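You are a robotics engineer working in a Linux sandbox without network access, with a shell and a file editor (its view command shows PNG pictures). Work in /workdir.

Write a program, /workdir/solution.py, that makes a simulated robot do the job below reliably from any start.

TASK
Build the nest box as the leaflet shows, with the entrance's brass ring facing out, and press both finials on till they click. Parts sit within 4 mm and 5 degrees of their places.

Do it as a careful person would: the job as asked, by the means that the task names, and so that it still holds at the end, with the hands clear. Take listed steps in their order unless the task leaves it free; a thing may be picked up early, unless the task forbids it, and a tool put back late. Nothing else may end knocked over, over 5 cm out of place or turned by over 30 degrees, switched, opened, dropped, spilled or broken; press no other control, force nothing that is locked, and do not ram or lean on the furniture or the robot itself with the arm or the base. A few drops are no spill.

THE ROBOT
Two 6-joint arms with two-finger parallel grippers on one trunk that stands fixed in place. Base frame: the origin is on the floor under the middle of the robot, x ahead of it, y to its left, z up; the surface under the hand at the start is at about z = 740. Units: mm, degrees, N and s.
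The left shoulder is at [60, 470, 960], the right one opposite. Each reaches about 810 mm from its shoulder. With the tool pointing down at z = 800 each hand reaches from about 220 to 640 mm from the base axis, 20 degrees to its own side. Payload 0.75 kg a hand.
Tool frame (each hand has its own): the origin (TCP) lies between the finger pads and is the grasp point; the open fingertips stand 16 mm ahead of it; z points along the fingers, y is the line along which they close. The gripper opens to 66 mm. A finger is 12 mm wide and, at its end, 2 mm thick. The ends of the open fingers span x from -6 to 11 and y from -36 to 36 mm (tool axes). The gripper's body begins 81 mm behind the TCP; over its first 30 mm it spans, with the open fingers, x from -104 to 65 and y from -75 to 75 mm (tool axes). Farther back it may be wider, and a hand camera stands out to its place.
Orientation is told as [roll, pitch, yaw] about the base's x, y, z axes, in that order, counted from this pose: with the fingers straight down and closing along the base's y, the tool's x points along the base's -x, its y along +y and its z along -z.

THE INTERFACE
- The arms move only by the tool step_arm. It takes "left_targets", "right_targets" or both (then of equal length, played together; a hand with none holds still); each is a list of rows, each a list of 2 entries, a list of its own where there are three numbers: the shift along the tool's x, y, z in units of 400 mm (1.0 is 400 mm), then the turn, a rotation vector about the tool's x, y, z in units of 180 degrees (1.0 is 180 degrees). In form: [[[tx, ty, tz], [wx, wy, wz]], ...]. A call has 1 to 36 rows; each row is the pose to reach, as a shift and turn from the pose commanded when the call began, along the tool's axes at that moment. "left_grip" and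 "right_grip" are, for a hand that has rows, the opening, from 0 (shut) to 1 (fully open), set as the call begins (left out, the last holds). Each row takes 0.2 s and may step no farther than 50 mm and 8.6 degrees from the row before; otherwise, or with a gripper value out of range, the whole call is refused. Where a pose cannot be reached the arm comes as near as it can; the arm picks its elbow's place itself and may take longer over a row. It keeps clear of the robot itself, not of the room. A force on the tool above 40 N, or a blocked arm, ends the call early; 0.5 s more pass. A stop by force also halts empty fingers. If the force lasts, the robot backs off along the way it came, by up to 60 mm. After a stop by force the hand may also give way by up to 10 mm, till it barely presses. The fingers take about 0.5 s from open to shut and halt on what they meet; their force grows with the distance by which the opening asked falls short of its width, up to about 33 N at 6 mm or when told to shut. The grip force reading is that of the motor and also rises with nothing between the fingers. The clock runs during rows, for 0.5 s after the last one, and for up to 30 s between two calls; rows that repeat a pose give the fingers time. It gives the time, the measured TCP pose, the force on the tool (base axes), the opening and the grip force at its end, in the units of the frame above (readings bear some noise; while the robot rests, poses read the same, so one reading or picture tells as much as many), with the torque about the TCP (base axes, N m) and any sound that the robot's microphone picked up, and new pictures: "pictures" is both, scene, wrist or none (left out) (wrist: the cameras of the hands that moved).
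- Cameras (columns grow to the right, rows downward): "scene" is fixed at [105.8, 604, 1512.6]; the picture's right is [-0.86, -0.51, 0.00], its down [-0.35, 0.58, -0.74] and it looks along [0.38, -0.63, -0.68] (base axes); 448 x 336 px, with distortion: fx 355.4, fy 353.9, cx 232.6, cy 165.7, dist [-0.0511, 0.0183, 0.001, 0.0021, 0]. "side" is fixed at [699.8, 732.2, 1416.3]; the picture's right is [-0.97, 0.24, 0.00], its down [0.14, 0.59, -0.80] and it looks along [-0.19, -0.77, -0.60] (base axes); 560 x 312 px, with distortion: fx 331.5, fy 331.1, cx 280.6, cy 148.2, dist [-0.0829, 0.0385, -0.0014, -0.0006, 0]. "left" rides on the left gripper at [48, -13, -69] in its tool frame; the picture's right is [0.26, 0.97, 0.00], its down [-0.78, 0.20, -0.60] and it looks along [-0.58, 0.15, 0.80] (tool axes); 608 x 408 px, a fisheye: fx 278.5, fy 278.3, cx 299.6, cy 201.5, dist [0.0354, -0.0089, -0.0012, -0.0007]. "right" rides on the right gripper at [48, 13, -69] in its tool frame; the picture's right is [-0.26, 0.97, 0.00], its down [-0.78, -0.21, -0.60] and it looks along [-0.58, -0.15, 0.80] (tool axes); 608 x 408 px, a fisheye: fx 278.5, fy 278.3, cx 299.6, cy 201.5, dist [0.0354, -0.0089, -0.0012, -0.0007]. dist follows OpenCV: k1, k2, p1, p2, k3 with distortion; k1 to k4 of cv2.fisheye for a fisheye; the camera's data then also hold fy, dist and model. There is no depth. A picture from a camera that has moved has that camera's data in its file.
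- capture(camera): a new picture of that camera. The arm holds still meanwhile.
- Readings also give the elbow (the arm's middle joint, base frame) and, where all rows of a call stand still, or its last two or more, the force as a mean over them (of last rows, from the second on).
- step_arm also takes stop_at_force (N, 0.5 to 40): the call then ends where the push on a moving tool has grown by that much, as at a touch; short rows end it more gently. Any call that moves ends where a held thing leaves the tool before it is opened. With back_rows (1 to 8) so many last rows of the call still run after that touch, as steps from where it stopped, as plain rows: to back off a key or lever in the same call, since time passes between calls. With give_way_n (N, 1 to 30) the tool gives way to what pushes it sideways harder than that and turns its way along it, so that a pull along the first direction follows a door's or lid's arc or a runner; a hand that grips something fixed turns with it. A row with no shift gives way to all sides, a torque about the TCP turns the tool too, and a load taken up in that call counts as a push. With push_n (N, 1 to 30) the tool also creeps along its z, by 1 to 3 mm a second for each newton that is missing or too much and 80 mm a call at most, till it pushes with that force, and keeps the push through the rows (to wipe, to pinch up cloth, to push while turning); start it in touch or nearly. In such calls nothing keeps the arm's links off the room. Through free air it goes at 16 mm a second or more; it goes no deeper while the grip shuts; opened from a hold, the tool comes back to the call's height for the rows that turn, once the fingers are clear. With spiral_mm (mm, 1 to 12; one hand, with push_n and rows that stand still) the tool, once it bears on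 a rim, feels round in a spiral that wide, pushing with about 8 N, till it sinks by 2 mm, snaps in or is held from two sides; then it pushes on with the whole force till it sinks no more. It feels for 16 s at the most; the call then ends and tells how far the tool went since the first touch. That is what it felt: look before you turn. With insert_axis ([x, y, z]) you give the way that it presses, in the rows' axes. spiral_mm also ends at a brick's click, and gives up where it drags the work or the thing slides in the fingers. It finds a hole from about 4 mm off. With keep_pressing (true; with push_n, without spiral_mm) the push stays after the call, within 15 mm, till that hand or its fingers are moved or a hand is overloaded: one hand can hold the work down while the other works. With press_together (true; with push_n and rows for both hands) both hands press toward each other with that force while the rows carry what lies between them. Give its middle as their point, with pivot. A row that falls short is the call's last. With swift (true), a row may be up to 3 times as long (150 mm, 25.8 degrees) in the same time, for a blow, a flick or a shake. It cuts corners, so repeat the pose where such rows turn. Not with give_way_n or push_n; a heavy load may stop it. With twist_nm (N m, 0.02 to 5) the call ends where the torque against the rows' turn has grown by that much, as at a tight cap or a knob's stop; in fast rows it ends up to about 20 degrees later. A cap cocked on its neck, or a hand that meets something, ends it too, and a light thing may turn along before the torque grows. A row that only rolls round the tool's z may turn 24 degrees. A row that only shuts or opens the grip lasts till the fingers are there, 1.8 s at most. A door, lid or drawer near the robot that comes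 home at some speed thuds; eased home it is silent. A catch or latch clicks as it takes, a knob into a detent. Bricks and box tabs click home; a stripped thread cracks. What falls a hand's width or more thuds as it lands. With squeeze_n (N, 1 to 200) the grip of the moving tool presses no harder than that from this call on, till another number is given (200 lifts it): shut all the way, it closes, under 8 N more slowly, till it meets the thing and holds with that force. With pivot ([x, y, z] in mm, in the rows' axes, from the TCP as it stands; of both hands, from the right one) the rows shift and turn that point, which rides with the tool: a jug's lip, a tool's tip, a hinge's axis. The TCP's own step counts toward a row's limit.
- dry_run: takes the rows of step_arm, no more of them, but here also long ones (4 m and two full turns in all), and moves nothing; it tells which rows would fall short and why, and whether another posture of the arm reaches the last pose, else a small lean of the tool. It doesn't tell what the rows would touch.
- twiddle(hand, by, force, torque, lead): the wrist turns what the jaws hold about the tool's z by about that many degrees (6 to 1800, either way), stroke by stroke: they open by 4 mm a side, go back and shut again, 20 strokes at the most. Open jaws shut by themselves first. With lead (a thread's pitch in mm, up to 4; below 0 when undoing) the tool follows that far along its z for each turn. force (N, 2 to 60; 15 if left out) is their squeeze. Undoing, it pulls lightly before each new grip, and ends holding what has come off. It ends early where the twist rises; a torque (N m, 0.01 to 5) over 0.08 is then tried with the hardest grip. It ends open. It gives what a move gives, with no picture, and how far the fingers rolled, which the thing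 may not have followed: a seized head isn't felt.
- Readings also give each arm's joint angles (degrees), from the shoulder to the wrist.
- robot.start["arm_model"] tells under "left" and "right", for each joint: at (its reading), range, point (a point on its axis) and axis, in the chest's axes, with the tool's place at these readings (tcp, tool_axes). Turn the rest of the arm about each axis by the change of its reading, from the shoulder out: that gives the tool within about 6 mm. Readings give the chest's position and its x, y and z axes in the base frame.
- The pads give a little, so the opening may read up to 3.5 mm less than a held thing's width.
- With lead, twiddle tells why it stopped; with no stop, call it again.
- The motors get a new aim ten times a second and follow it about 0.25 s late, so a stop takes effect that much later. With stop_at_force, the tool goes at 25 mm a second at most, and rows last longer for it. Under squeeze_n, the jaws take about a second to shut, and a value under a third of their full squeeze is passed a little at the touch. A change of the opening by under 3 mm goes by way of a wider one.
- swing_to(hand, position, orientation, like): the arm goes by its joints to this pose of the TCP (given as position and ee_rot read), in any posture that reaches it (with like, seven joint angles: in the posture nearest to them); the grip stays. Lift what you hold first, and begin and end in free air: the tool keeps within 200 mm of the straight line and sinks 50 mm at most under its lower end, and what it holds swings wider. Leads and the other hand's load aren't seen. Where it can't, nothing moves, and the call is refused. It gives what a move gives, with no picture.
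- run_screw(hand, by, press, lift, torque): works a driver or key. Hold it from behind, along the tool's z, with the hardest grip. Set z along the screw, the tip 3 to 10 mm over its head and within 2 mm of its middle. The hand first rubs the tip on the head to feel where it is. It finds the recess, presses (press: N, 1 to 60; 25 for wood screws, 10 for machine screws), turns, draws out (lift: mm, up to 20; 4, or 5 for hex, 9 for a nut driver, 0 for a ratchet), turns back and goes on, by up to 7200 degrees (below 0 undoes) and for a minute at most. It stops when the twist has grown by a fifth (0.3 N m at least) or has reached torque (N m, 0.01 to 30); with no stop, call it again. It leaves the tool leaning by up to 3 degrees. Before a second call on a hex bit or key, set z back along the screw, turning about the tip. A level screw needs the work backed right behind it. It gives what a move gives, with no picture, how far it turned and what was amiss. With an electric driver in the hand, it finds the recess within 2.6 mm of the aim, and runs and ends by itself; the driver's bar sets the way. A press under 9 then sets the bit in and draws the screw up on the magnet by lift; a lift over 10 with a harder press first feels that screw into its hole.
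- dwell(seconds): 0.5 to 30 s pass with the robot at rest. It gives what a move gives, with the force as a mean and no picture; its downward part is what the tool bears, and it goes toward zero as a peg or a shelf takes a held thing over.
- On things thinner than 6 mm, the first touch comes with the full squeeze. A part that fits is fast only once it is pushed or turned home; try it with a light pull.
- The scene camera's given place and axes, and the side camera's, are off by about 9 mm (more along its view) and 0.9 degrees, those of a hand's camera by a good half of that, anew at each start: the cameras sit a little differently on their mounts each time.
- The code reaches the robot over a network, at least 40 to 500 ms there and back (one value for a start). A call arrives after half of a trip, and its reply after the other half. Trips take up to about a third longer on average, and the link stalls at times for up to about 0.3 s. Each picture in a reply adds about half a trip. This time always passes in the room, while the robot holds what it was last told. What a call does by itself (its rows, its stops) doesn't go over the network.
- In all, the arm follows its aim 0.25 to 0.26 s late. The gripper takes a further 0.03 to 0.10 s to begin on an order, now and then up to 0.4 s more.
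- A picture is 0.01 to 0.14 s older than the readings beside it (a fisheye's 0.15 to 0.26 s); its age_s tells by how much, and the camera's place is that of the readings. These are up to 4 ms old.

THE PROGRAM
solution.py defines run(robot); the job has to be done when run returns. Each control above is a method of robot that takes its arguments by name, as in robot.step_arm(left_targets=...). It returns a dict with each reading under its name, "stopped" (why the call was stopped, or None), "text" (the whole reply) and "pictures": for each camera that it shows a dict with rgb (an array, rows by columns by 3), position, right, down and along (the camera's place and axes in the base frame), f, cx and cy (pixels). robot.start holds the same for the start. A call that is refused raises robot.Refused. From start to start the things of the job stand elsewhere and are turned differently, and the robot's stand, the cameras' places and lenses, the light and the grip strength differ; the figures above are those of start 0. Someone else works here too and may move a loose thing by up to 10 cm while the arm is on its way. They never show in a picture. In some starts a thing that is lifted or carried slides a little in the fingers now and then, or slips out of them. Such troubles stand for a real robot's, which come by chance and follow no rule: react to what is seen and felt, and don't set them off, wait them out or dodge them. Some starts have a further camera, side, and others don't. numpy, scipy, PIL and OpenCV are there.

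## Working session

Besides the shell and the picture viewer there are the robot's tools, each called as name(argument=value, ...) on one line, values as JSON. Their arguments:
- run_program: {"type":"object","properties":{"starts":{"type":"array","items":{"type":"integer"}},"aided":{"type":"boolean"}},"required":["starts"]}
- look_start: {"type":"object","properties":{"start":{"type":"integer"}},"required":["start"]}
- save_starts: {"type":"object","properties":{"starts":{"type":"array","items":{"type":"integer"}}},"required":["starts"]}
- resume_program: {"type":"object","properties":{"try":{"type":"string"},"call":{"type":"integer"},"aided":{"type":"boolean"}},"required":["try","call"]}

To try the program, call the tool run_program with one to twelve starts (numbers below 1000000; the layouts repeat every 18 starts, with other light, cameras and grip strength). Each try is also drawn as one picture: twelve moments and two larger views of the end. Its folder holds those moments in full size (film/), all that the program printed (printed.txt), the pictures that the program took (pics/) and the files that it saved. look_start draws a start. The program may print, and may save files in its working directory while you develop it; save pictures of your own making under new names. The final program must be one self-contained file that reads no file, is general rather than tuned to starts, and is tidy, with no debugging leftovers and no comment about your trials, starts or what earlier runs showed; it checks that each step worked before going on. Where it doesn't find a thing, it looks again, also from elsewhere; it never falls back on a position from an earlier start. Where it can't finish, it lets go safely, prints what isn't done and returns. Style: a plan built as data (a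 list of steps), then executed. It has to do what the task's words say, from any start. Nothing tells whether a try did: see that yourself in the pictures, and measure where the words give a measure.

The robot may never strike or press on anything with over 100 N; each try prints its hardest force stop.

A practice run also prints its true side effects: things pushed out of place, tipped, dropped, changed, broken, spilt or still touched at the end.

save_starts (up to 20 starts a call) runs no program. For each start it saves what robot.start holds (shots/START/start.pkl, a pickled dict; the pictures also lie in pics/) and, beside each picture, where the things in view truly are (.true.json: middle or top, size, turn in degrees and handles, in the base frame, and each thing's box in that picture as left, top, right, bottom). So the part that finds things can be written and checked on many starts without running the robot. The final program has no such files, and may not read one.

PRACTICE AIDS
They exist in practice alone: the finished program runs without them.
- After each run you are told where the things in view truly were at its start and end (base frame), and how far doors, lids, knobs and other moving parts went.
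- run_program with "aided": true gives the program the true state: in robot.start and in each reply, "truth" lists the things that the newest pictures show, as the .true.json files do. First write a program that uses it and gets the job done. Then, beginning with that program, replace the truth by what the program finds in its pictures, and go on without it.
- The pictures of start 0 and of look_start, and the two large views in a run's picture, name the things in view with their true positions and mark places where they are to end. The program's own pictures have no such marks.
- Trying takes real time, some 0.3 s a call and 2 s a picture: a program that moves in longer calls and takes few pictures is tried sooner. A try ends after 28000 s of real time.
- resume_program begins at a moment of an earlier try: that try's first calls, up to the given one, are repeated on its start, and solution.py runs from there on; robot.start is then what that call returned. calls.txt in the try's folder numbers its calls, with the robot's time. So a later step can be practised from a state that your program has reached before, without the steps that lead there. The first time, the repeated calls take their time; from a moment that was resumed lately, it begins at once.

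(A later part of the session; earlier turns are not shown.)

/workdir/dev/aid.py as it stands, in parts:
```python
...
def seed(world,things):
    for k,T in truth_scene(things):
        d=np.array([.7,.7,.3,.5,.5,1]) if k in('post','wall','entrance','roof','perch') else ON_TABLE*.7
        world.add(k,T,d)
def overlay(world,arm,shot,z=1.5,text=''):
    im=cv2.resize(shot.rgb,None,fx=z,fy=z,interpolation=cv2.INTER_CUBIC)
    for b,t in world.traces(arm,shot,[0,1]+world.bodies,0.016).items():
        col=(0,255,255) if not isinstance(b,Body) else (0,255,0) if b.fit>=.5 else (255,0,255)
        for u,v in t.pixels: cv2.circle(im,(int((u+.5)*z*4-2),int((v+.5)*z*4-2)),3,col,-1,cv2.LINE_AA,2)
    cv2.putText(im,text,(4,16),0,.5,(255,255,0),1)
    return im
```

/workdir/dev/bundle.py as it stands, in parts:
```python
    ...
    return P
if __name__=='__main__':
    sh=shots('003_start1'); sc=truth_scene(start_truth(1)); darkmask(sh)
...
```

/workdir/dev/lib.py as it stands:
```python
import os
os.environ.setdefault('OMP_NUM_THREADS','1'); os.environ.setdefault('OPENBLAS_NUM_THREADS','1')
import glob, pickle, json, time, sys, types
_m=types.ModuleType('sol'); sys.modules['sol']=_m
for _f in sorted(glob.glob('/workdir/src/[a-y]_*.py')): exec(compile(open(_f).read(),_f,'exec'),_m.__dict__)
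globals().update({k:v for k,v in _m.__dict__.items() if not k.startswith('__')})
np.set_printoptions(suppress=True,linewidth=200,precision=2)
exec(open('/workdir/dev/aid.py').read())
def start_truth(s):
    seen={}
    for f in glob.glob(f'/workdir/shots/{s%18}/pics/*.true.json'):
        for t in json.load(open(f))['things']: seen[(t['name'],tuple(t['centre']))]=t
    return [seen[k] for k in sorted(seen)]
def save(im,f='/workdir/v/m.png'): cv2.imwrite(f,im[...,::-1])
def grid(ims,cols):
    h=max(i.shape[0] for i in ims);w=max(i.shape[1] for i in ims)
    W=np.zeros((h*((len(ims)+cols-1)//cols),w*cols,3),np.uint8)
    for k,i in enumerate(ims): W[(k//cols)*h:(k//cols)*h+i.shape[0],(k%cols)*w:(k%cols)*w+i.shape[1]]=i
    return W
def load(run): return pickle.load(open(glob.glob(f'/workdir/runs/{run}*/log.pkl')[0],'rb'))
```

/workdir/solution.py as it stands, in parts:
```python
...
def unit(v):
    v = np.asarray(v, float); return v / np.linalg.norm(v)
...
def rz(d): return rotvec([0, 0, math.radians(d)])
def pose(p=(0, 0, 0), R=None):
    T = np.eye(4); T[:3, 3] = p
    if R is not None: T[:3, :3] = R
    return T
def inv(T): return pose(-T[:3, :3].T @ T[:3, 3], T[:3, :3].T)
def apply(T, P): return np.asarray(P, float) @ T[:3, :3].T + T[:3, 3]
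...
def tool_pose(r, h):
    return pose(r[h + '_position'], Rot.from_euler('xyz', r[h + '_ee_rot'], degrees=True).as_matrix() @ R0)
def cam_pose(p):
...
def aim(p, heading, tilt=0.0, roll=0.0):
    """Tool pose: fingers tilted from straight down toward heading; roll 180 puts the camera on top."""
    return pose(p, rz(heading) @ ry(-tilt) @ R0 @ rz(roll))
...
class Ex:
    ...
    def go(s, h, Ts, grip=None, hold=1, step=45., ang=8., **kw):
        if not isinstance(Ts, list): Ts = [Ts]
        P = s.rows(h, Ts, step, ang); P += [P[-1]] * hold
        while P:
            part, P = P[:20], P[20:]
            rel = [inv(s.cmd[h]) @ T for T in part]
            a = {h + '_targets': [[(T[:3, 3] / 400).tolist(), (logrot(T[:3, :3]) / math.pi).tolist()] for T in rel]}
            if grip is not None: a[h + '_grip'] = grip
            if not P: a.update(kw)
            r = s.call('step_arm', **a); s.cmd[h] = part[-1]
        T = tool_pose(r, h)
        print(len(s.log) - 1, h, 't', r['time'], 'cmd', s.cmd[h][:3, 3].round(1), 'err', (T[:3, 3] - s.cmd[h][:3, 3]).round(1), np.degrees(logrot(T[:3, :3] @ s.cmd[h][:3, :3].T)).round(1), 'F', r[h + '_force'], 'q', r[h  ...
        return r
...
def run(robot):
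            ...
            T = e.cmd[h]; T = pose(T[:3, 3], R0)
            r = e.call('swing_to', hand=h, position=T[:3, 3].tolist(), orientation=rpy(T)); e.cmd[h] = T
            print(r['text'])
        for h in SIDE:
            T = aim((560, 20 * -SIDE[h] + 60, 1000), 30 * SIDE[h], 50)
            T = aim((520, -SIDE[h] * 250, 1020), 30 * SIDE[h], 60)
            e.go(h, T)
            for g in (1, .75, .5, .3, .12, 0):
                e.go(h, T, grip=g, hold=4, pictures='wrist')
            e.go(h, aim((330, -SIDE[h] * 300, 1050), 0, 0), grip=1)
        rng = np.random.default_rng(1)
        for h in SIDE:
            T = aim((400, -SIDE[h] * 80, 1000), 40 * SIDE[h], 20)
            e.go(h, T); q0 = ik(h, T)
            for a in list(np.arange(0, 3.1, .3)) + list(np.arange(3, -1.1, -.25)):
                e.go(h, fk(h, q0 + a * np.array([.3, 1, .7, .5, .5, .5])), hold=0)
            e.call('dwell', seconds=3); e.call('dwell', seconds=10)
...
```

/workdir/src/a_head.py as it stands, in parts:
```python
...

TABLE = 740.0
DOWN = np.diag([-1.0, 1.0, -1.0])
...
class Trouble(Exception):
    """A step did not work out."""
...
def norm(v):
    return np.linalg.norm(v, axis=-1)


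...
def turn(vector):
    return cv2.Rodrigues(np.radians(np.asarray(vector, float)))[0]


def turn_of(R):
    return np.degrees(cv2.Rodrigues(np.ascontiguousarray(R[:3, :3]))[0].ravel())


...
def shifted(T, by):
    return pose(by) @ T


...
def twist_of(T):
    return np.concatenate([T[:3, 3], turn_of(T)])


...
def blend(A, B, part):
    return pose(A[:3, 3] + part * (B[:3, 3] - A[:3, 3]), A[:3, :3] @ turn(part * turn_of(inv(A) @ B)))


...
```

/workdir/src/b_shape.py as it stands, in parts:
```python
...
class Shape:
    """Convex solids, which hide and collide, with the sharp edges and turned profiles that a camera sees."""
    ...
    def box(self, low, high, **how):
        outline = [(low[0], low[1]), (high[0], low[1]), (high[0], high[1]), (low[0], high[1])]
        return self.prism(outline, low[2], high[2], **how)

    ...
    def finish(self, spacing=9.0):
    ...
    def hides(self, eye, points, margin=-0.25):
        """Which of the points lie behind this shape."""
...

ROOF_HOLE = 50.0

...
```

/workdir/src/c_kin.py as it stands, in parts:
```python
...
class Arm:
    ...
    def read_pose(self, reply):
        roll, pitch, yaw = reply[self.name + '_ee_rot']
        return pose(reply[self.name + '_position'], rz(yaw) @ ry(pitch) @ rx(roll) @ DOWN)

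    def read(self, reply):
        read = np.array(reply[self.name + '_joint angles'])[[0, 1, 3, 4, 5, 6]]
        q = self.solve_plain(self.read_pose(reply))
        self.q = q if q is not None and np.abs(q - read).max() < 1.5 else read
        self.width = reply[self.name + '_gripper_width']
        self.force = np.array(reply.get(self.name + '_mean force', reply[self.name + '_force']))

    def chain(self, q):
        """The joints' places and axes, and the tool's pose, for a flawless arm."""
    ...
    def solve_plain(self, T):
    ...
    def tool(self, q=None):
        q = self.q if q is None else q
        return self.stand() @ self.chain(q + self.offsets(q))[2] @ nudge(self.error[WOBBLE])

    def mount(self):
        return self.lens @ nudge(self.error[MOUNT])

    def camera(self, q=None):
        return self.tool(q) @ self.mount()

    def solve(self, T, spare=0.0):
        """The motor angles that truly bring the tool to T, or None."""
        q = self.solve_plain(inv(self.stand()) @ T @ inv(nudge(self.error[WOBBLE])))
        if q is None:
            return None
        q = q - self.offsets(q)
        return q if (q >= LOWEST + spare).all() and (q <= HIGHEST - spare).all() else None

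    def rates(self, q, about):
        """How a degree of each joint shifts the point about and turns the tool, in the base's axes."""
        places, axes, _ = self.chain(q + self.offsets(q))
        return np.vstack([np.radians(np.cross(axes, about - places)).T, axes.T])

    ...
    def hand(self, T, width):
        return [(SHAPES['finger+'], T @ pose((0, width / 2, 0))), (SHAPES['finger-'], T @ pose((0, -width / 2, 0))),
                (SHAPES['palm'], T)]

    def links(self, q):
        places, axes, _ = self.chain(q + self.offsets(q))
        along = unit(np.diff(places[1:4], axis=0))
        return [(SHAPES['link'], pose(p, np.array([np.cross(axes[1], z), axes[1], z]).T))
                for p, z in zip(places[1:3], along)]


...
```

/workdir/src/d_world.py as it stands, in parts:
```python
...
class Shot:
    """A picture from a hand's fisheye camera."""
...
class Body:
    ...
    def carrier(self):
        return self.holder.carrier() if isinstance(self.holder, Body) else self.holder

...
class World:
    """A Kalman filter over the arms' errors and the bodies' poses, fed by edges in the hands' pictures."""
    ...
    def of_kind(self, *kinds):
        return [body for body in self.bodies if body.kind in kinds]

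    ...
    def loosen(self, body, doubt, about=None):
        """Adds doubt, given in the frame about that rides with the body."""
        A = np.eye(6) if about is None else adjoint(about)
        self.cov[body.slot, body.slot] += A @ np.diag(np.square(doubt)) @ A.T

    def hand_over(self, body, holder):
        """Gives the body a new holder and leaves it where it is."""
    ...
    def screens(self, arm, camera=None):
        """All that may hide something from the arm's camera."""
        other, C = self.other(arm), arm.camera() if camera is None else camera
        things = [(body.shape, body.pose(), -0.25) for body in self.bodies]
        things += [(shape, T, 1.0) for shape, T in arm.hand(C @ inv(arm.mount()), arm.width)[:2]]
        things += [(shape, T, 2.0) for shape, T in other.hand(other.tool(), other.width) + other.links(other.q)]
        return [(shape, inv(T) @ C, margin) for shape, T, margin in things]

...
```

View /workdir/v/m.png

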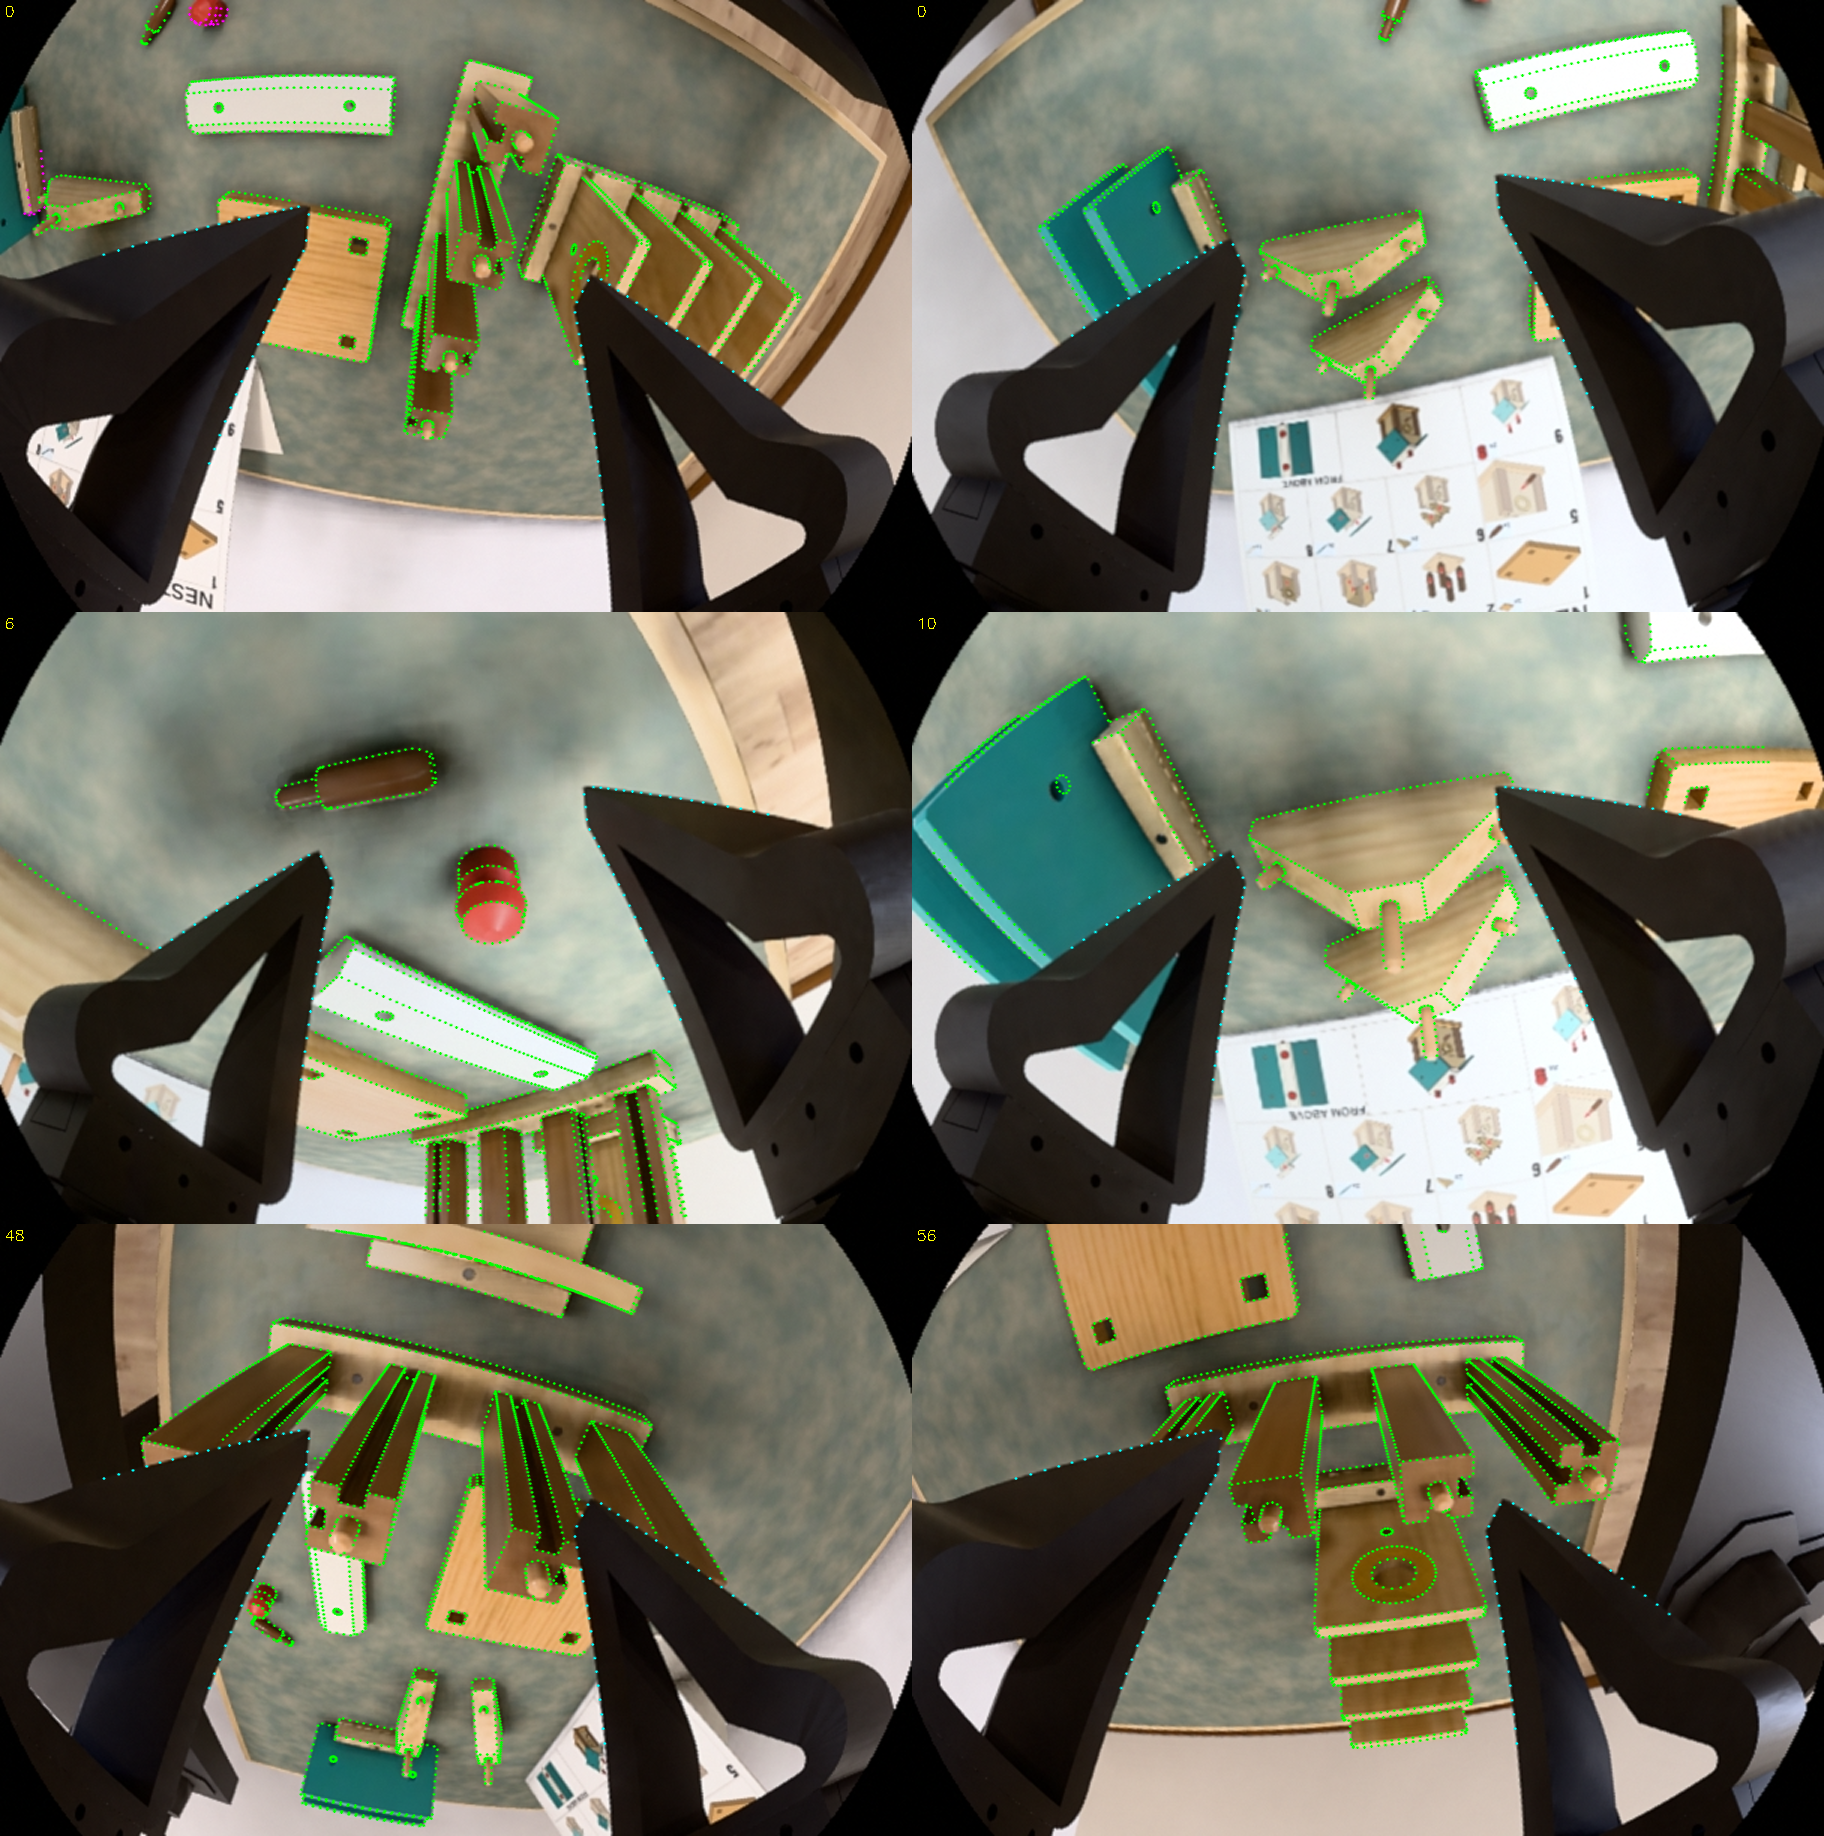

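```bash
cd /workdir/src; sed -i 's/^ROOF_HOLE = 50.0/ROOF_HOLE = 55.0/' b_shape.py; cat > f_paths.py <<'E'
# ---------------------------------------------------------------- free paths

BEAM = Shape().box((-200, -650, 700), (175, 650, 830), edges=False).finish(40)


def gap_between(a, A, b, B, within):
    if norm(apply(A, a.middle) - apply(B, b.middle)) > a.radius + b.radius + within:
        return within
    T = inv(B) @ A
    corners = apply(T, a.corners)
    if (corners.min(0) > b.high + within).any() or (corners.max(0) < b.low - within).any():
        return within
    return min(b.gap(apply(T, a.skin), within), a.gap(apply(inv(T), b.skin), within))


class Room:
    """What one arm has to keep clear of; load lists what rides with its tool."""

    def __init__(self, world, arm, ignore=(), with_other=True):
        self.arm = arm
        bodies = [body for body in world.bodies if body not in ignore]
        self.things = [(body.shape, body.pose(), 0.0) for body in bodies if body.carrier() is not arm]
        self.things.append((BEAM, np.eye(4), 10.0))
        self.load = [(body.shape, inv(arm.tool()) @ body.pose()) for body in bodies if body.carrier() is arm]
        if with_other:
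            other = world.other(arm)
            self.things += [(s, T, 25.0) for s, T in other.hand(other.tool(), other.width) + other.links(other.q)]

    def gap(self, movers, within=30.0, enough=-1e9):
        middles = np.array([apply(T, shape.middle) for shape, T, _ in self.things])
        radii = np.array([shape.radius + extra for shape, _, extra in self.things])
        for shape, T in movers:
            within = min(within, (shape.corners @ T[2, :3]).min() + T[2, 3] - TABLE)
            for i in np.nonzero(norm(middles - apply(T, shape.middle)) < radii + shape.radius + within)[0]:
                thing, place, extra = self.things[i]
                within = min(within, gap_between(shape, T, thing, place, max(0.0, within + extra)) - extra)
                if within < enough:
                    return within
        return within

    def gap_at(self, q, width, within=30.0, enough=-1e9):
        T = self.arm.tool(q)
        movers = [(shape, T @ local) for shape, local in self.load] + self.arm.hand(T, width) + self.arm.links(q)
        return self.gap(movers, within, enough)

    def passable(self, a, b, width, ends):
        """Whether the straight way in joint space is free; less room is asked for near the tight ends."""
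        length, gone = max(1.0, travel_length(b - a)), 0.0
        while gone < length:
            q = a + (b - a) * gone / length
            needed = min([18.0] + [gap - 3 + 0.12 * travel_length(q - end) for end, gap in ends])
            gap = self.gap_at(q, width, 60.0, needed)
            if gap < needed:
                return False
            gone += max(8.0, gap - needed + 8)
        return True

    def route(self, start, goal, width):
        """Joint angles to pass through on a free way to goal."""
        arm, random = self.arm, np.random.default_rng(0)
        ends = [(q, self.gap_at(q, width)) for q in (start, goal)]
        trees = [[[start]], [[goal]]]
        if self.passable(start, goal, width, ends):
            return [goal]
        for attempt in range(260):
            mine, theirs = trees[attempt % 2], trees[1 - attempt % 2]
            branch = mine[0 if attempt < 8 else random.integers(len(mine))]
            if attempt < 8:
                q = arm.solve(shifted(arm.tool(branch[-1]), UP * (50 + 45 * (attempt // 2))))
            else:
                q = branch[-1] + random.uniform(0, 0.7) * (theirs[0][0] - branch[-1]) * random.integers(2)
                q = np.clip(q + random.normal([0, -12, 0, 0, 0, 0], [8, 12, 12, 12, 15, 12]), LOWEST, HIGHEST)
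            if q is None or not self.passable(branch[-1], q, width, ends):
                continue
            mine.append(branch + [q])
            for other in sorted(theirs, key=lambda way: travel_length(np.diff([q] + way[::-1], axis=0)).sum())[:3]:
                if self.passable(q, other[-1], width, ends):
                    way = mine[-1] + other[::-1]
                    return (way[::-1] if attempt % 2 else way)[1:]
        raise Trouble('no free way for the %s arm' % arm.name)


def travel_length(change):
    """About how far the hand's outermost point goes with this change of the joints."""
    return norm(change * LEVER) * 1.2


E
cat > g_drive.py <<'E'
# ---------------------------------------------------------------- driving the arms

FRICTION = np.array([0.12, 1.05, 0.28, 0.22, 0.25, 0.15])
OPEN = 66.0


class Driver:
    """Moves the arms. Each joint trails its command by its friction, so the command leads by that much."""

    def __init__(self, robot):
        self.robot, self.world = robot, World(robot.start)
        self.reply = robot.start
        for arm in self.world.arms:
            arm.command, arm.heading, arm.friction = arm.q.copy(), np.zeros(6), FRICTION.copy()

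    def call(self, name, **arguments):
        self.reply = getattr(self.robot, name)(**arguments)
        self.world.read(self.reply)
        return self.reply

    def send(self, arm, commands, width=None, rest=0, **extra):
        """Plays joint commands as rows; tells whether they all ran."""
        rows, before = [], arm.command
        for q in commands:
            step = inv(arm.chain(before)[2]) @ arm.chain(q)[2]
            count = int(max(norm(step[:3, 3]) / 42, norm(turn_of(step)) / 7.5, np.abs(q - before).max() / 12)) + 1
            rows += list(np.linspace(before, q, count + 1)[1:])
            before = q
        rows += [before] * rest
        for part in np.array_split(rows, 1 + (len(rows) - 1) // 36):
            back = inv(arm.chain(arm.command)[2])
            targets = [twist_of(back @ arm.chain(q)[2]) for q in part]
            arguments = {arm.name + '_targets': [[(t[:3] / 400).tolist(), (t[3:] / 180).tolist()] for t in targets]}
            if width is not None:
                arguments[arm.name + '_grip'] = min(1.0, width / OPEN)
            reply = self.call('step_arm', **arguments, **extra)
            arm.command = part[-1]
            if reply['stopped'] or any('out of reach' in key for key in reply):
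                arm.command, arm.heading = arm.q.copy(), np.zeros(6)
                return False
        return True

    def follow(self, arm, path, width=None, rest=0, touching=False, **extra):
        """Takes the joints through the angles in path."""
        commands, before, was = [], arm.q, arm.heading
        for q in path:
            arm.heading = np.where(np.abs(q - before) > 0.02, np.sign(q - before), arm.heading)
            commands.append(q + arm.heading * arm.friction)
            before = q
        if not self.send(arm, commands, width, rest, **extra):
            return False
        if not touching:
            arm.command = arm.q + arm.heading * arm.friction
        return True

    def travel(self, arm, goal, width=None, ignore=()):
        """Goes to the joint angles goal through free air."""
        wide = arm.width if width is None else max(width, arm.width)
        way = [arm.q] + Room(self.world, arm, ignore).route(arm.q, goal, wide)
        path = []
        for a, b in zip(way, way[1:]):
            count = 2 + int(max(travel_length(b - a) / 38, np.abs(b - a).max() / 7))
            part = np.arange(1, count + 1) / count
            path += list(a + (b - a) * (part - 0.6 * np.sin(2 * math.pi * part) / (2 * math.pi))[:, None])
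        if not self.follow(arm, path, width, rest=1):
            raise Trouble('the %s arm was stopped on its way' % arm.name)

    def line(self, arm, goal, step):
        start = arm.tool()
        count = 1 + int(max(norm(goal[:3, 3] - start[:3, 3]) / step, norm(turn_of(inv(start) @ goal)) * 3 / step))
        path = [arm.solve(blend(start, goal, i / count), -4) for i in range(1, count + 1)]
        if any(q is None for q in path):
            raise Trouble('the %s arm cannot reach' % arm.name)
        return path

    def glide(self, arm, goal, step=12.0, **how):
        """Takes the tool straight to the pose goal."""
        return self.follow(arm, self.line(arm, goal, step), **how)

    def miss(self, arm, goal, point):
        """The shift of a point that rides with the tool, and the turn, that are still to go."""
        T = arm.tool()
        return np.concatenate([apply(goal, point) - apply(T, point), turn_of(goal[:3, :3] @ T[:3, :3].T)])

    def settle(self, arm, goal, point=(0, 0, 0), within=(0.6, 0.6, 1.5, 0.7, 0.7, 0.7), tries=8):
        """Corrects the tool's pose in small steps till the point and the turn are within these bounds."""
        for _ in range(tries):
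            miss = self.miss(arm, goal, point) / within
            if np.abs(miss).max() < 1:
                return True
            J = arm.rates(arm.q, apply(arm.tool(), point)) / np.array(within)[:, None]
            stiff = np.full(6, 0.3)
            for _ in range(3):
                step = np.linalg.solve(J.T @ J + np.diag(stiff), J.T @ miss)
                stiff = np.where(np.abs(step) * norm(J.T) < 0.5, 1e4, np.where(step * arm.heading < 0, 4, stiff))
            self.follow(arm, [arm.q + step])
        return np.abs(self.miss(arm, goal, point) / within).max() < 1

    def grip(self, arm, width, **extra):
        self.send(arm, [], width, rest=3, **extra)

    def look(self, arm):
        shot = Shot(self.robot.capture(camera=arm.name)['pictures'][arm.name])
        self.world.see(arm, shot)
        return shot


E
cd /workdir/dev; cat > dbg.py <<'E'
import pickle, time, os
np.set_printoptions(suppress=True,linewidth=200,precision=1)
class Tap:
    def __init__(s,robot): s.r=robot; s.start=robot.start; s.Refused=robot.Refused; s.log=[('start',{},robot.start)]
    def __getattr__(s,n):
        def f(**kw):
            r=getattr(s.r,n)(**kw); s.log.append((n,kw,r))
            odd=[k for k in r if not k.startswith(('left_','right_','chest','left joints','right joints')) and k not in('time','text','stopped','pictures','truth')]
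            if r.get('stopped') or odd: print('  !',len(s.log)-1,r.get('stopped'),{k:r[k] for k in odd})
            return r
        return f
def snap(d,arm,name,z=1.5):
    s=d.look(arm); n=len(d.robot.log)-1
    cv2.imwrite(f'o{n:03d}_{name}.png',overlay(d.world,arm,s,z,f'{n} {name}')[...,::-1])
    print('  see',n,name,' '.join(f'{b.kind[:2]}{b.fit*100:.0f}' for b in d.world.bodies if b.seen))
    return s
def keep(d,name):
    w=d.world; st=dict(cov=w.cov,arms=[{k:v for k,v in a.__dict__.items() if k!='held'} for a in w.arms],
        bodies=[(b.kind,b.local,None if b.holder is None else b.holder.name if isinstance(b.holder,Arm) else w.bodies.index(b.holder),b.placed) for b in w.bodies])
    pickle.dump(st,open(name+'.pkl','wb')); print('KEPT',name,'call',len(d.robot.log)-1,'time',d.reply['time'])
def restore(d,f):
    st=pickle.load(open(f,'rb')); w=d.world
    for a,s in zip(w.arms,st['arms']): a.__dict__.update(s)
    for k,l,h,p in st['bodies']: w.add(k,l,np.zeros(6)).placed=p
    for b,(k,l,h,p) in zip(w.bodies,st['bodies']):
        b.holder=None if h is None else w.arms[h=='right'] if isinstance(h,str) else w.bodies[h]
        if isinstance(h,str): b.holder.held=b
    w.cov=st['cov']; w.read(d.robot.start)
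def view(arm,target,dist,heading,tilt,roll=0,off=(0,0)):
    """tool pose whose camera sees target in the middle-upper picture"""
    T=aim((0,0,0),heading,tilt,roll); ray=unit(np.array([-0.35+off[0],off[1],1.0])); eye=arm.mount()[:3,3]
    T[:3,3]=np.array(target)-T[:3,:3]@(eye+ray*dist); return T
def run(robot):
    tap=Tap(robot); t0=time.time()
    try: experiment(Driver(tap))
    finally:
        pickle.dump(tap.log,open('log.pkl','wb')); print('real',round(time.time()-t0),'cpu',round(time.process_time()))
E
cat > mk.sh <<'E'
#!/bin/bash
# mk.sh experiment.py : build a development solution
cd /workdir/dev; cat ../src/[a-y]_*.py aid.py dbg.py "$@" > ../solution.py; python -m py_compile ../solution.py
E
chmod +x mk.sh
python - <<'E'
from lib import *
pickle.dump({s:start_truth(s) for s in range(18)},open('truths.pkl','wb'))
E
cat > e3.py <<'E'
def experiment(d):
    w=d.world; L,R=w.arms
    seed(w,pickle.load(open('/workdir/dev/truths.pkl','rb'))[1])
    for a in w.arms: w.see(a,Shot(d.robot.start['pictures'][a.name]))
    floor=w.of_kind('floor')[0]; posts=w.of_kind('post')
    d.travel(R,R.solve(aim((330,-300,1050),20,10)))
    for T in (aim((400,150,1020),-40,15),aim((430,200,1000),-40,20,150),aim((380,100,980),-20,10,-70)):
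        d.travel(L,L.solve(T)); snap(d,L,'cal')
    rng=np.random.default_rng(0)
    for i in range(8):
        T=aim((rng.uniform(330,450),rng.uniform(30,150),rng.uniform(940,1000)),rng.uniform(-70,-20),rng.uniform(0,30))
        if i%2: T=shifted(L.tool(),[0,0,-25]); d.glide(L,T,6)
        else: d.travel(L,L.solve(T))
        o=[d.miss(L,T,(0,0,100))]
        for k in range(6):
            if d.settle(L,T,(0,0,100),tries=1): o.append(d.miss(L,T,(0,0,100))); break
            o.append(d.miss(L,T,(0,0,100)))
        print('settle',i,*[m[:3] for m in o],o[-1][3:])
    for T in (aim((400,-150,1020),40,15),aim((400,-100,1000),40,20,150)):
        d.travel(R,R.solve(T)); snap(d,R,'cal')
    d.travel(R,R.solve(aim((330,-300,1050),20,10)))
    keep(d,'k0')
    p=posts[1]; G=aim((0,0,118),0,0)
    T=p.pose()@pose((0,0,118),rz(180)@DOWN)
    d.travel(L,L.solve(shifted(T,[0,0,65])),50); snap(d,L,'pre')
    T=p.pose()@pose((0,0,118),rz(180)@DOWN)
    d.settle(L,shifted(T,[0,0,60])); d.glide(L,T,10); print('at grasp',d.miss(L,T,(0,0,0))); d.settle(L,T)
    snap(d,L,'open'); d.grip(L,0); print('grip',L.width,d.reply['left_finger_force'],d.miss(L,T,(0,0,0)))
    w.hand_over(p,L); L.held=p; w.loosen(p,[1,1,1,1.5,1.5,1.5],pose((0,0,118))); snap(d,L,'shut'); print('in hand',twist_of(p.local@pose((0,0,118),rz(180)@DOWN)))
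    d.glide(L,shifted(L.tool(),[0,0,40]),6); w.loosen(p,[1,1,1,1.5,1.5,1.5],pose((0,0,118))); snap(d,L,'up'); print('in hand',twist_of(p.local@pose((0,0,118),rz(180)@DOWN)),L.width)
    goal=lambda up: floor.pose()@rz4(90)@pose((-56,56,18+up),rz(-90))@inv(p.local)
    rz4=lambda a: pose(R=rz(a))
    d.travel(L,L.solve(goal(35))); snap(d,L,'above')
    tip=apply(p.pose(),(0,0,-10))
    d.travel(R,R.solve(view(R,tip,190,50,50,0))); snap(d,R,'obs',3); print('in hand',twist_of(p.local@pose((0,0,118),rz(180)@DOWN)))
    keep(d,'k1')
    pt=apply(p.local,(0,0,-16))
    for up in (24,19):
        d.glide(L,goal(up),5); print('up',up,d.miss(L,goal(up),pt)); d.settle(L,goal(up),pt); print('   ',d.miss(L,goal(up),pt))
    snap(d,R,'obs',3); snap(d,L,'own')
    for up in (15,11,7,3,0,-4,-8,-14):
        d.follow(L,[L.solve(goal(up))],touching=True); print('up',up,d.miss(L,goal(up),pt),L.force,L.width)
    snap(d,R,'in',3); keep(d,'k2')
    print('floor',twist_of(floor.pose()))
    d.glide(L,shifted(L.tool(),[-25,0,0]),4,touching=True); print('drag',L.force); w.loosen(floor,ON_TABLE*[10,10,1,1,1,6]); snap(d,R,'drag'); print('floor',twist_of(floor.pose()))
    d.grip(L,50); w.hand_over(p,floor); d.glide(L,shifted(L.tool(),[0,0,70])); snap(d,R,'end'); print(twist_of(p.local))
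E
./mk.sh e3.py
cat > fake.py <<'E'
from lib import *
import lib
class Fake:
    """kinematics only; pictures are blank"""
    class Refused(Exception): pass
    def __init__(s,k):
        s.start=pickle.load(open(f'/workdir/shots/{k}/start.pkl','rb')); s.w=World(s.start); s.t=0
        s.cmd={a.name:a.read_pose(s.start) for a in s.w.arms}; s.width={a.name:66. for a in s.w.arms}
    def reply(s):
        from scipy.spatial.transform import Rotation as Rot
        r=dict(time=s.t,stopped=None,text='',pictures={})
        for a in s.w.arms:
            T=s.cmd[a.name]; q=a.solve_plain(T); n=a.name
            r.update({n+'_position':T[:3,3].tolist(),n+'_ee_rot':Rot.from_matrix(T[:3,:3]@DOWN).as_euler('xyz',degrees=True).tolist(),n+'_joint angles':np.insert(q,2,0).tolist(),n+'_gripper_width':s.width[n],n+'_force':[0,0,0],n+'_finger_force':0})
        return r
    def step_arm(s,**kw):
        for n in s.cmd:
            if n+'_targets' in kw:
                B=s.cmd[n]; assert 1<=len(kw[n+'_targets'])<=36
                for t,w in kw[n+'_targets']:
                    T=B@pose(np.array(t)*400,turn(np.array(w)*180)); d=twist_of(inv(s.cmd[n])@T); assert norm(d[:3])<50 and norm(d[3:])<8.6; s.cmd[n]=T; s.t+=.2
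                if n+'_grip' in kw: s.width[n]=kw[n+'_grip']*66
        s.t+=.8; return s.reply()
    def capture(s,camera):
        p=dict(s.start['pictures'][camera]); p['rgb']=p['rgb']*0; return dict(pictures={camera:p})
if __name__=='__main__':
    os.makedirs('/tmp/fk',exist_ok=True); os.chdir('/tmp/fk')
    g={}; exec(compile(open('/workdir/solution.py').read(),'solution.py','exec'),g); g['FRICTION']*=0; g['World'].see=lambda *a,**k:[]
    g['run'](Fake(int(sys.argv[1])))
E
python fake.py 1 | tail -30
```

```text
  see 3 cal 
  see 5 cal 
  see 8 cal 
settle 0 [-0.  0.  0.] [-0.  0.  0.] [0. 0. 0.]
settle 1 [-0.  0.  0.] [-0.  0.  0.] [0. 0. 0.]
settle 2 [ 0.  0. -0.] [ 0.  0. -0.] [0. 0. 0.]
settle 3 [0. 0. 0.] [0. 0. 0.] [0. 0. 0.]
settle 4 [-0.  0. -0.] [-0.  0. -0.] [0. 0. 0.]
settle 5 [-0.  0. -0.] [-0.  0. -0.] [0. 0. 0.]
settle 6 [0. 0. 0.] [0. 0. 0.] [0. 0. 0.]
settle 7 [-0.  0.  0.] [-0.  0.  0.] [0. 0. 0.]
  see 18 cal 
  see 20 cal 
KEPT k0 call 21 time 67.20000000000027
  see 23 pre 
at grasp [-0.  0.  0.  0.  0.  0.]
  see 26 open 
grip 0.0 0 [-0.  0.  0.  0.  0.  0.]
  see 28 shut 
in hand [ 0. -0.  0.  0.  0.  0.]
  see 30 up 
in hand [ 0. -0.  0.  0.  0.  0.] 0.0
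  see 33 above 
real 3 cpu 4Traceback (most recent call last):
  File "/workdir/dev/fake.py", line 29, in <module>
    g['run'](Fake(int(sys.argv[1])))
    ~~~~~~~~^^^^^^^^^^^^^^^^^^^^^^^^
  File "solution.py", line 1015, in run
    try: experiment(Driver(tap))
         ~~~~~~~~~~^^^^^^^^^^^^^
  File "solution.py", line 1052, in experiment
    d.travel(R,R.solve(view(R,tip,190,50,50,0))); snap(d,R,'obs',3); print('in hand',twist_of(p.local@pose((0,0,118),rz(180)@DOWN)))
    ~~~~~~~~^^^^^^^^^^^^^^^^^^^^^^^^^^^^^^^^^^^^
  File "solution.py", line 905, in travel
    way = [arm.q] + Room(self.world, arm, ignore).route(arm.q, goal, wide)
                    ~~~~~~~~~~~~~~~~~~~~~~~~~~~~~~~~~~~^^^^^^^^^^^^^^^^^^^
  File "solution.py", line 820, in route
    ends = [(q, self.gap_at(q, width)) for q in (start, goal)]
                ~~~~~~~~~~~^^^^^^^^^^
  File "solution.py", line 802, in gap_at
    movers = [(shape, T @ local) for shape, local in self.load] + self.arm.hand(T, width) + self.arm.links(q)
                                                                                            ~~~~~~~~~~~~~~^^^
  File "solution.py", line 424, in links
    places, axes, _ = self.chain(q + self.offsets(q))
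                                     ~~~~~~~~~~~~^^^
  File "solution.py", line 383, in offsets
    return self.error[ZERO] + self.loads(q) @ self.error[SAG]
                              ~~~~~~~~~~^^^
  File "solution.py", line 377, in loads
    upper, fore, hand = np.sin(np.radians([q[1] + BEND, q[1] + q[2], q[1] + q[2] + q[4]]))
                                           ~^^^
TypeError: 'NoneType' object is not subscriptable
```

```bash
cd /workdir/src; cat >> f_paths.py <<'E'
def vantage(world, arm, points, distance, cost=None, shun=()):
    """Joint angles from which the arm's camera sees the points well. cost rates the direction of view."""
    points = np.atleast_2d(points)
    centre, eye = points.mean(0), arm.mount()[:3, 3]
    straight = math.degrees(math.atan2(*(centre - arm.shoulder)[1::-1]))
    ray = unit([-0.36, 0.1 * -arm.side, 1.0])
    options = []
    for heading, tilt, roll, far in itertools.product(range(-80, 81, 20), range(-15, 76, 15), (0, 150, -150, 75, -75),
                                                      (1.0, 1.3, 1.7, 2.3)):
        R = aim((0, 0, 0), straight + heading, tilt, roll)[:3, :3]
        q = arm.solve(pose(centre - R @ (eye + ray * distance * far), R), 3)
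        if q is not None and all(R @ ray @ old < 0.94 for old in shun):
            price = 30 * (far - 1) + travel_length(q - arm.q) / 60 + (cost(R @ ray) if cost else 0)
            options.append((price, q))
    room, best = Room(world, arm), (math.inf, None)
    for price, q in sorted(options, key=lambda option: option[0])[:300]:
        if price > best[0]:
            break
        if room.gap_at(q, OPEN, 25.0, 24.0) > 24:
            C = arm.camera(q)
            local = apply(inv(C), points)
            hidden = np.zeros(len(points), bool)
            for shape, back, margin in world.screens(arm, C):
                hidden |= shape.hides(back[:3, 3], apply(back, local), margin)
            best = min(best, (price + 120 * hidden.mean(), q), key=lambda option: option[0])
    return best[1]


E
sed -i '/^OPEN = 66.0/d' g_drive.py; sed -i 's/^TABLE = 740.0/TABLE, OPEN = 740.0, 66.0/' a_head.py
cd ../dev; sed -i 's/R.solve(view(R,tip,190,50,50,0))/vantage(w,R,[tip],170,lambda v: 60*abs(v[2]))/' e3.py; ./mk.sh e3.py; python fake.py 1 | tail -8
```

```text
KEPT k2 call 48 time 107.20000000000059
floor [530. 131. 740.   0.   0. -89.]
drag [0 0 0]
  see 50 drag 
floor [530. 131. 740.   0.   0. -89.]
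  see 53 end 
[-56.4 -81.    4.    0.    0.    0. ]
real 5 cpu 6
```

run_program(starts=[1], aided=true)

```text
start 1: the program ran to its end; ended at 172 s after 103 calls; force stops 0; side effects: none; picture: runs/005_start1/film.png
truly, at the start (base frame, mm): mortised floor board middle [530.0, 131.0, 749.0], turned -89.0 degrees; grooved post middle [327.0, 265.0, 828.0], turned -90.0 degrees; grooved post middle [393.0, 265.0, 828.0], turned 90.0 degrees; grooved post middle [458.0, 265.0, 828.0], turned 0.0 degrees; grooved post middle [522.0, 265.0, 828.0], turned -90.0 degrees; entrance wall middle [410.0, 355.0, 817.0], turned 0.0 degrees; plain wall middle [410.0, 405.0, 817.0], turned 0.0 degrees; plain wall middle [410.0, 455.0, 817.0], turned 0.0 degrees; plain wall middle [410.0, 505.0, 817.0], turned 0.0 degrees; walnut perch middle [296.0, -31.0, 746.0], turned -122.0 degrees; pine gable middle [471.0, -113.0, 791.0], turned -89.0 degrees; pine gable middle [564.0, -104.0, 791.0], turned -66.0 degrees; teal roof board middle [440.0, -235.0, 803.0], turned -3.0 degrees; teal roof board middle [440.0, -285.0, 803.0], turned -3.0 degrees; white ridge bar middle [361.0, 106.0, 751.0], turned 98.0 degrees; red finial middle [290.0, 27.0, 756.0], turned 86.0 degrees
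truly, at the end (base frame, mm): mortised floor board middle [513.0, 133.0, 749.0], turned -87.0 degrees; grooved post middle [327.0, 265.0, 828.0], turned -90.0 degrees; grooved post middle [455.0, 186.0, 826.0], turned -87.0 degrees; grooved post middle [458.0, 265.0, 828.0], turned 0.0 degrees; grooved post middle [522.0, 265.0, 828.0], turned -90.0 degrees; entrance wall middle [410.0, 355.0, 817.0], turned 0.0 degrees; plain wall middle [410.0, 405.0, 817.0], turned 0.0 degrees; plain wall middle [410.0, 455.0, 817.0], turned 0.0 degrees; plain wall middle [410.0, 505.0, 817.0], turned 0.0 degrees; walnut perch middle [296.0, -31.0, 746.0], turned -122.0 degrees; pine gable middle [471.0, -113.0, 791.0], turned -89.0 degrees; pine gable middle [564.0, -104.0, 791.0], turned -66.0 degrees; teal roof board middle [440.0, -235.0, 803.0], turned -3.0 degrees; teal roof board middle [440.0, -285.0, 803.0], turned -3.0 degrees; white ridge bar middle [361.0, 106.0, 751.0], turned 98.0 degrees; red finial middle [290.0, 27.0, 756.0], turned 86.0 degrees
3 -0.   0.2] [-0.2  0.1  0.6]
settle 7 [-1.7  2.4 -3.3] [-0.5  0.9  0.6] [ 0.5 -1.6  2.2] [ 2.9 -0.9  2.3] [0.5 0.9 0.1] [-2.4  0.5 -1.3] [-0.1 -1.2  0.2] [-0.2  0.3 -0.4]
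  ! 51 None {'taken': ''}
  see 51 cal po100 fl96 ga85 ga89 fi81 ro93 ro96 ri79 po100 ro65
  ! 53 None {'taken': ''}
  see 53 cal fl84 ga86 ga81 fi98 ro98 ro100 pe90 ri79 ro83
KEPT k0 call 54 time 100.7
  ! 56 None {'taken': ''}
  see 56 pre en97 po92 po93 po97 po94 fl97 ga91 ga97 ro62 ro96 pe90 ri86 po89 wa90 ro100
at grasp [-1.3  1.1  0.5  0.1  0.  -0.3]
  ! 68 None {'taken': ''}
  see 68 open en95 po89 po80 po94 po98 fl84 ga94 ga100 ro100 pe98 ri80 po87 wa94 ro100
grip 26.7 32.7 [ 0.6 -0.2 -0.3  0.1  0.1 -0.4]
  ! 70 None {'taken': ''}
  see 70 shut en95 po91 po87 po93 po98 ga94 ga100 ro98 ri95 po87 wa92 ro97
in hand [-0.6  0.   1.2  0.1  0.5  0.4]
  ! 72 None {'taken': ''}
  see 72 up en100 po94 po85 po92 po92 ga94 ga100 ro100 ri96 po91 wa76 ro97
in hand [-0.6 -0.   1.2 -0.1  0.3  0.6] 26.7
  ! 75 None {'taken': ''}
  see 75 above en98 po98 po90 po97 po89 fl100 wa81 wa84 wa96 ri90 po95 wa68
  ! 77 None {'taken': ''}
  see 77 obs po95 po77 po82 po87 fl98 ga90 ri84 po96 wa96
in hand [-0.6 -0.1  1.  -0.1  0.1  0.6]
KEPT k1 call 77 time 145.3
up 24 [ 0.4  2.3  0.7  0.3 -0.   0.4]
    [-0.9  1.   1.4  0.3  0.1  0.4]
up 19 [-0.3 -0.3 -1.3  0.2  0.1 -0.1]
    [-0.3 -0.3 -1.3  0.2  0.1 -0.1]
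  ! 88 None {'taken': ''}
  see 88 obs po92 po70 po94 po96 fl96 ga90 ri84 po100 wa93
  ! 89 None {'taken': ''}
  see 89 own en97 po98 po92 po88 po92 fl100 wa76 wa98 wa96 ri84 po97 wa89
up 15 [ 0.1 -0.  -0.5 -0.1  0.  -0.1] [ 3.5 -1.3  6.6] 26.7
up 11 [ 0.1 -0.1 -1.1 -0.1  0.  -0.2] [ 3.9 -2.7  6.1] 26.7
up 7 [-0.3  0.1 -1.4  0.   0.1 -0.2] [ 3.6 -2.8  7.4] 26.7
up 3 [-0.2  0.1 -1.2  0.   0.1 -0.2] [ 3.1 -1.6  6.4] 26.7
up 0 [-0.1 -0.1 -1.  -0.1  0.1 -0.2] [ 2.7 -1.7  6.8] 26.7
up -4 [-0.4  0.2 -3.7  0.   0.1 -0.1] [ 6.9 -4.8 12.5] 26.7
up -8 [-2.2  1.6 -7.8  0.2  0.5 -0.1] [10.3 -8.6 17.7] 26.8
up -14 [ -3.4   4.7 -12.2   0.8   0.7  -0.2] [ 8.7 -8.2 20.4] 27.1
  ! 98 None {'taken': ''}
  see 98 in po91 po38 po86 po82 fl95 ga90 ri82 po98 wa99
KEPT k2 call 98 time 163.7
floor [530.  130.9 740.    0.   -0.  -89.2]
drag [ 19.7 -11.1  -2.6]
  ! 100 None {'taken': ''}
  see 100 drag po92 po71 po88 po98 fl97 ga93 ri81 po100 wa99
floor [514.1 133.  740.    0.   -0.  -87.4]
  ! 103 None {'taken': ''}
  see 103 end po95 po56 po97 po90 fl95 ga95 ri82 po100 wa99
[-52.1 -61.2  15.8   0.4  -0.5  -1.2]
real 238 cpu 22
```

```bash
cd /workdir; sed -i "s/'pictures','truth')/'pictures','truth','taken')/" dev/dbg.py; grep settle runs/005_start1/printed.txt; ls runs/005_start1/*.png; python - <<'E'
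import cv2,numpy as np
r='/workdir/runs/005_start1/'
a=[cv2.imread(r+f) for f in ('o070_shut.png','o075_above.png')]
b=[cv2.resize(cv2.imread(r+f),(912,612),interpolation=cv2.INTER_AREA) for f in ('o077_obs.png','o098_in.png')]
import glob
p=sorted(glob.glob(r+'pics/*right.png')); print(p)
c=[cv2.resize(cv2.imread(f)[40:210,180:430],(912,612),interpolation=cv2.INTER_CUBIC) for f in p[3:5]]
cv2.imwrite('/workdir/v/m.png',np.vstack([np.hstack(a),np.hstack(b),np.hstack(c)]))
E
```

```text
settle 0 [0.8 2.1 0.5] [-0.6 -0.4  3.1] [-0.7 -0.7 -1.2] [ 1.6 -2.5  0.3] [-0.6  0.2 -0.2] [ 0.7  1.4 -0.7] [ 0.2  0.7 -0.1] [ 0.4 -0.   0.1]
settle 1 [-1.4  0.8 -3. ] [-1.1  0.8  0.1] [4.  0.2 1.3] [-1.3 -2.3  0.9] [-0.8  0.9 -1.4] [ 0.   0.3 -1.1] [-0.   0.  -0.2]
settle 2 [-0.4 -2.1  2.3] [ 0.1 -0.5  1.1] [-0.2 -0.1  0.2]
settle 3 [-0.5  3.5 -3.1] [ 1.8 -0.6  1.9] [ 0.7 -3.4  2.6] [-1.7  1.7 -1.6] [ 0.2  0.5 -1.1] [ 0.1 -0.   0.3]
settle 4 [-1.9  0.2 -1.1] [ 0.5 -0.4  0.7] [-0.   0.3 -0.4]
settle 5 [ 0.3  1.5 -3.8] [-1.  -0.2  1.4] [ 1.6 -2.8  3.8] [1.1 1.2 0.1] [-1.7  2.3 -1.3] [ 0.2 -2.3  0. ] [-0.1  0.2 -0.1] [-0.  -0.1 -0.1]
settle 6 [2.5 0.2 1.3] [-1.6 -1.3 -0.1] [ 0.5  0.9 -0.1] [ 0.4  0.6 -0. ] [-0.3 -0.   0.2] [-0.2  0.1  0.6]
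settle 7 [-1.7  2.4 -3.3] [-0.5  0.9  0.6] [ 0.5 -1.6  2.2] [ 2.9 -0.9  2.3] [0.5 0.9 0.1] [-2.4  0.5 -1.3] [-0.1 -1.2  0.2] [-0.2  0.3 -0.4]
runs/005_start1/film.png
runs/005_start1/o003_cal.png
runs/005_start1/o005_cal.png
runs/005_start1/o008_cal.png
runs/005_start1/o051_cal.png
runs/005_start1/o053_cal.png
runs/005_start1/o056_pre.png
runs/005_start1/o068_open.png
runs/005_start1/o070_shut.png
runs/005_start1/o072_up.png
runs/005_start1/o075_above.png
runs/005_start1/o077_obs.png
runs/005_start1/o088_obs.png
runs/005_start1/o089_own.png
runs/005_start1/o098_in.png
runs/005_start1/o100_drag.png
runs/005_start1/o103_end.png
['/workdir/runs/005_start1/pics/000_right.png', '/workdir/runs/005_start1/pics/063_right.png', '/workdir/runs/005_start1/pics/066_right.png', '/workdir/runs/005_start1/pics/096_right.png', '/workdir/runs/005_start1/pics/108_right.png', '/workdir/runs/005_start1/pics/119_right.png', '/workdir/runs/005_start1/pics/121_right.png', '/workdir/runs/005_start1/pics/125_right.png']
```

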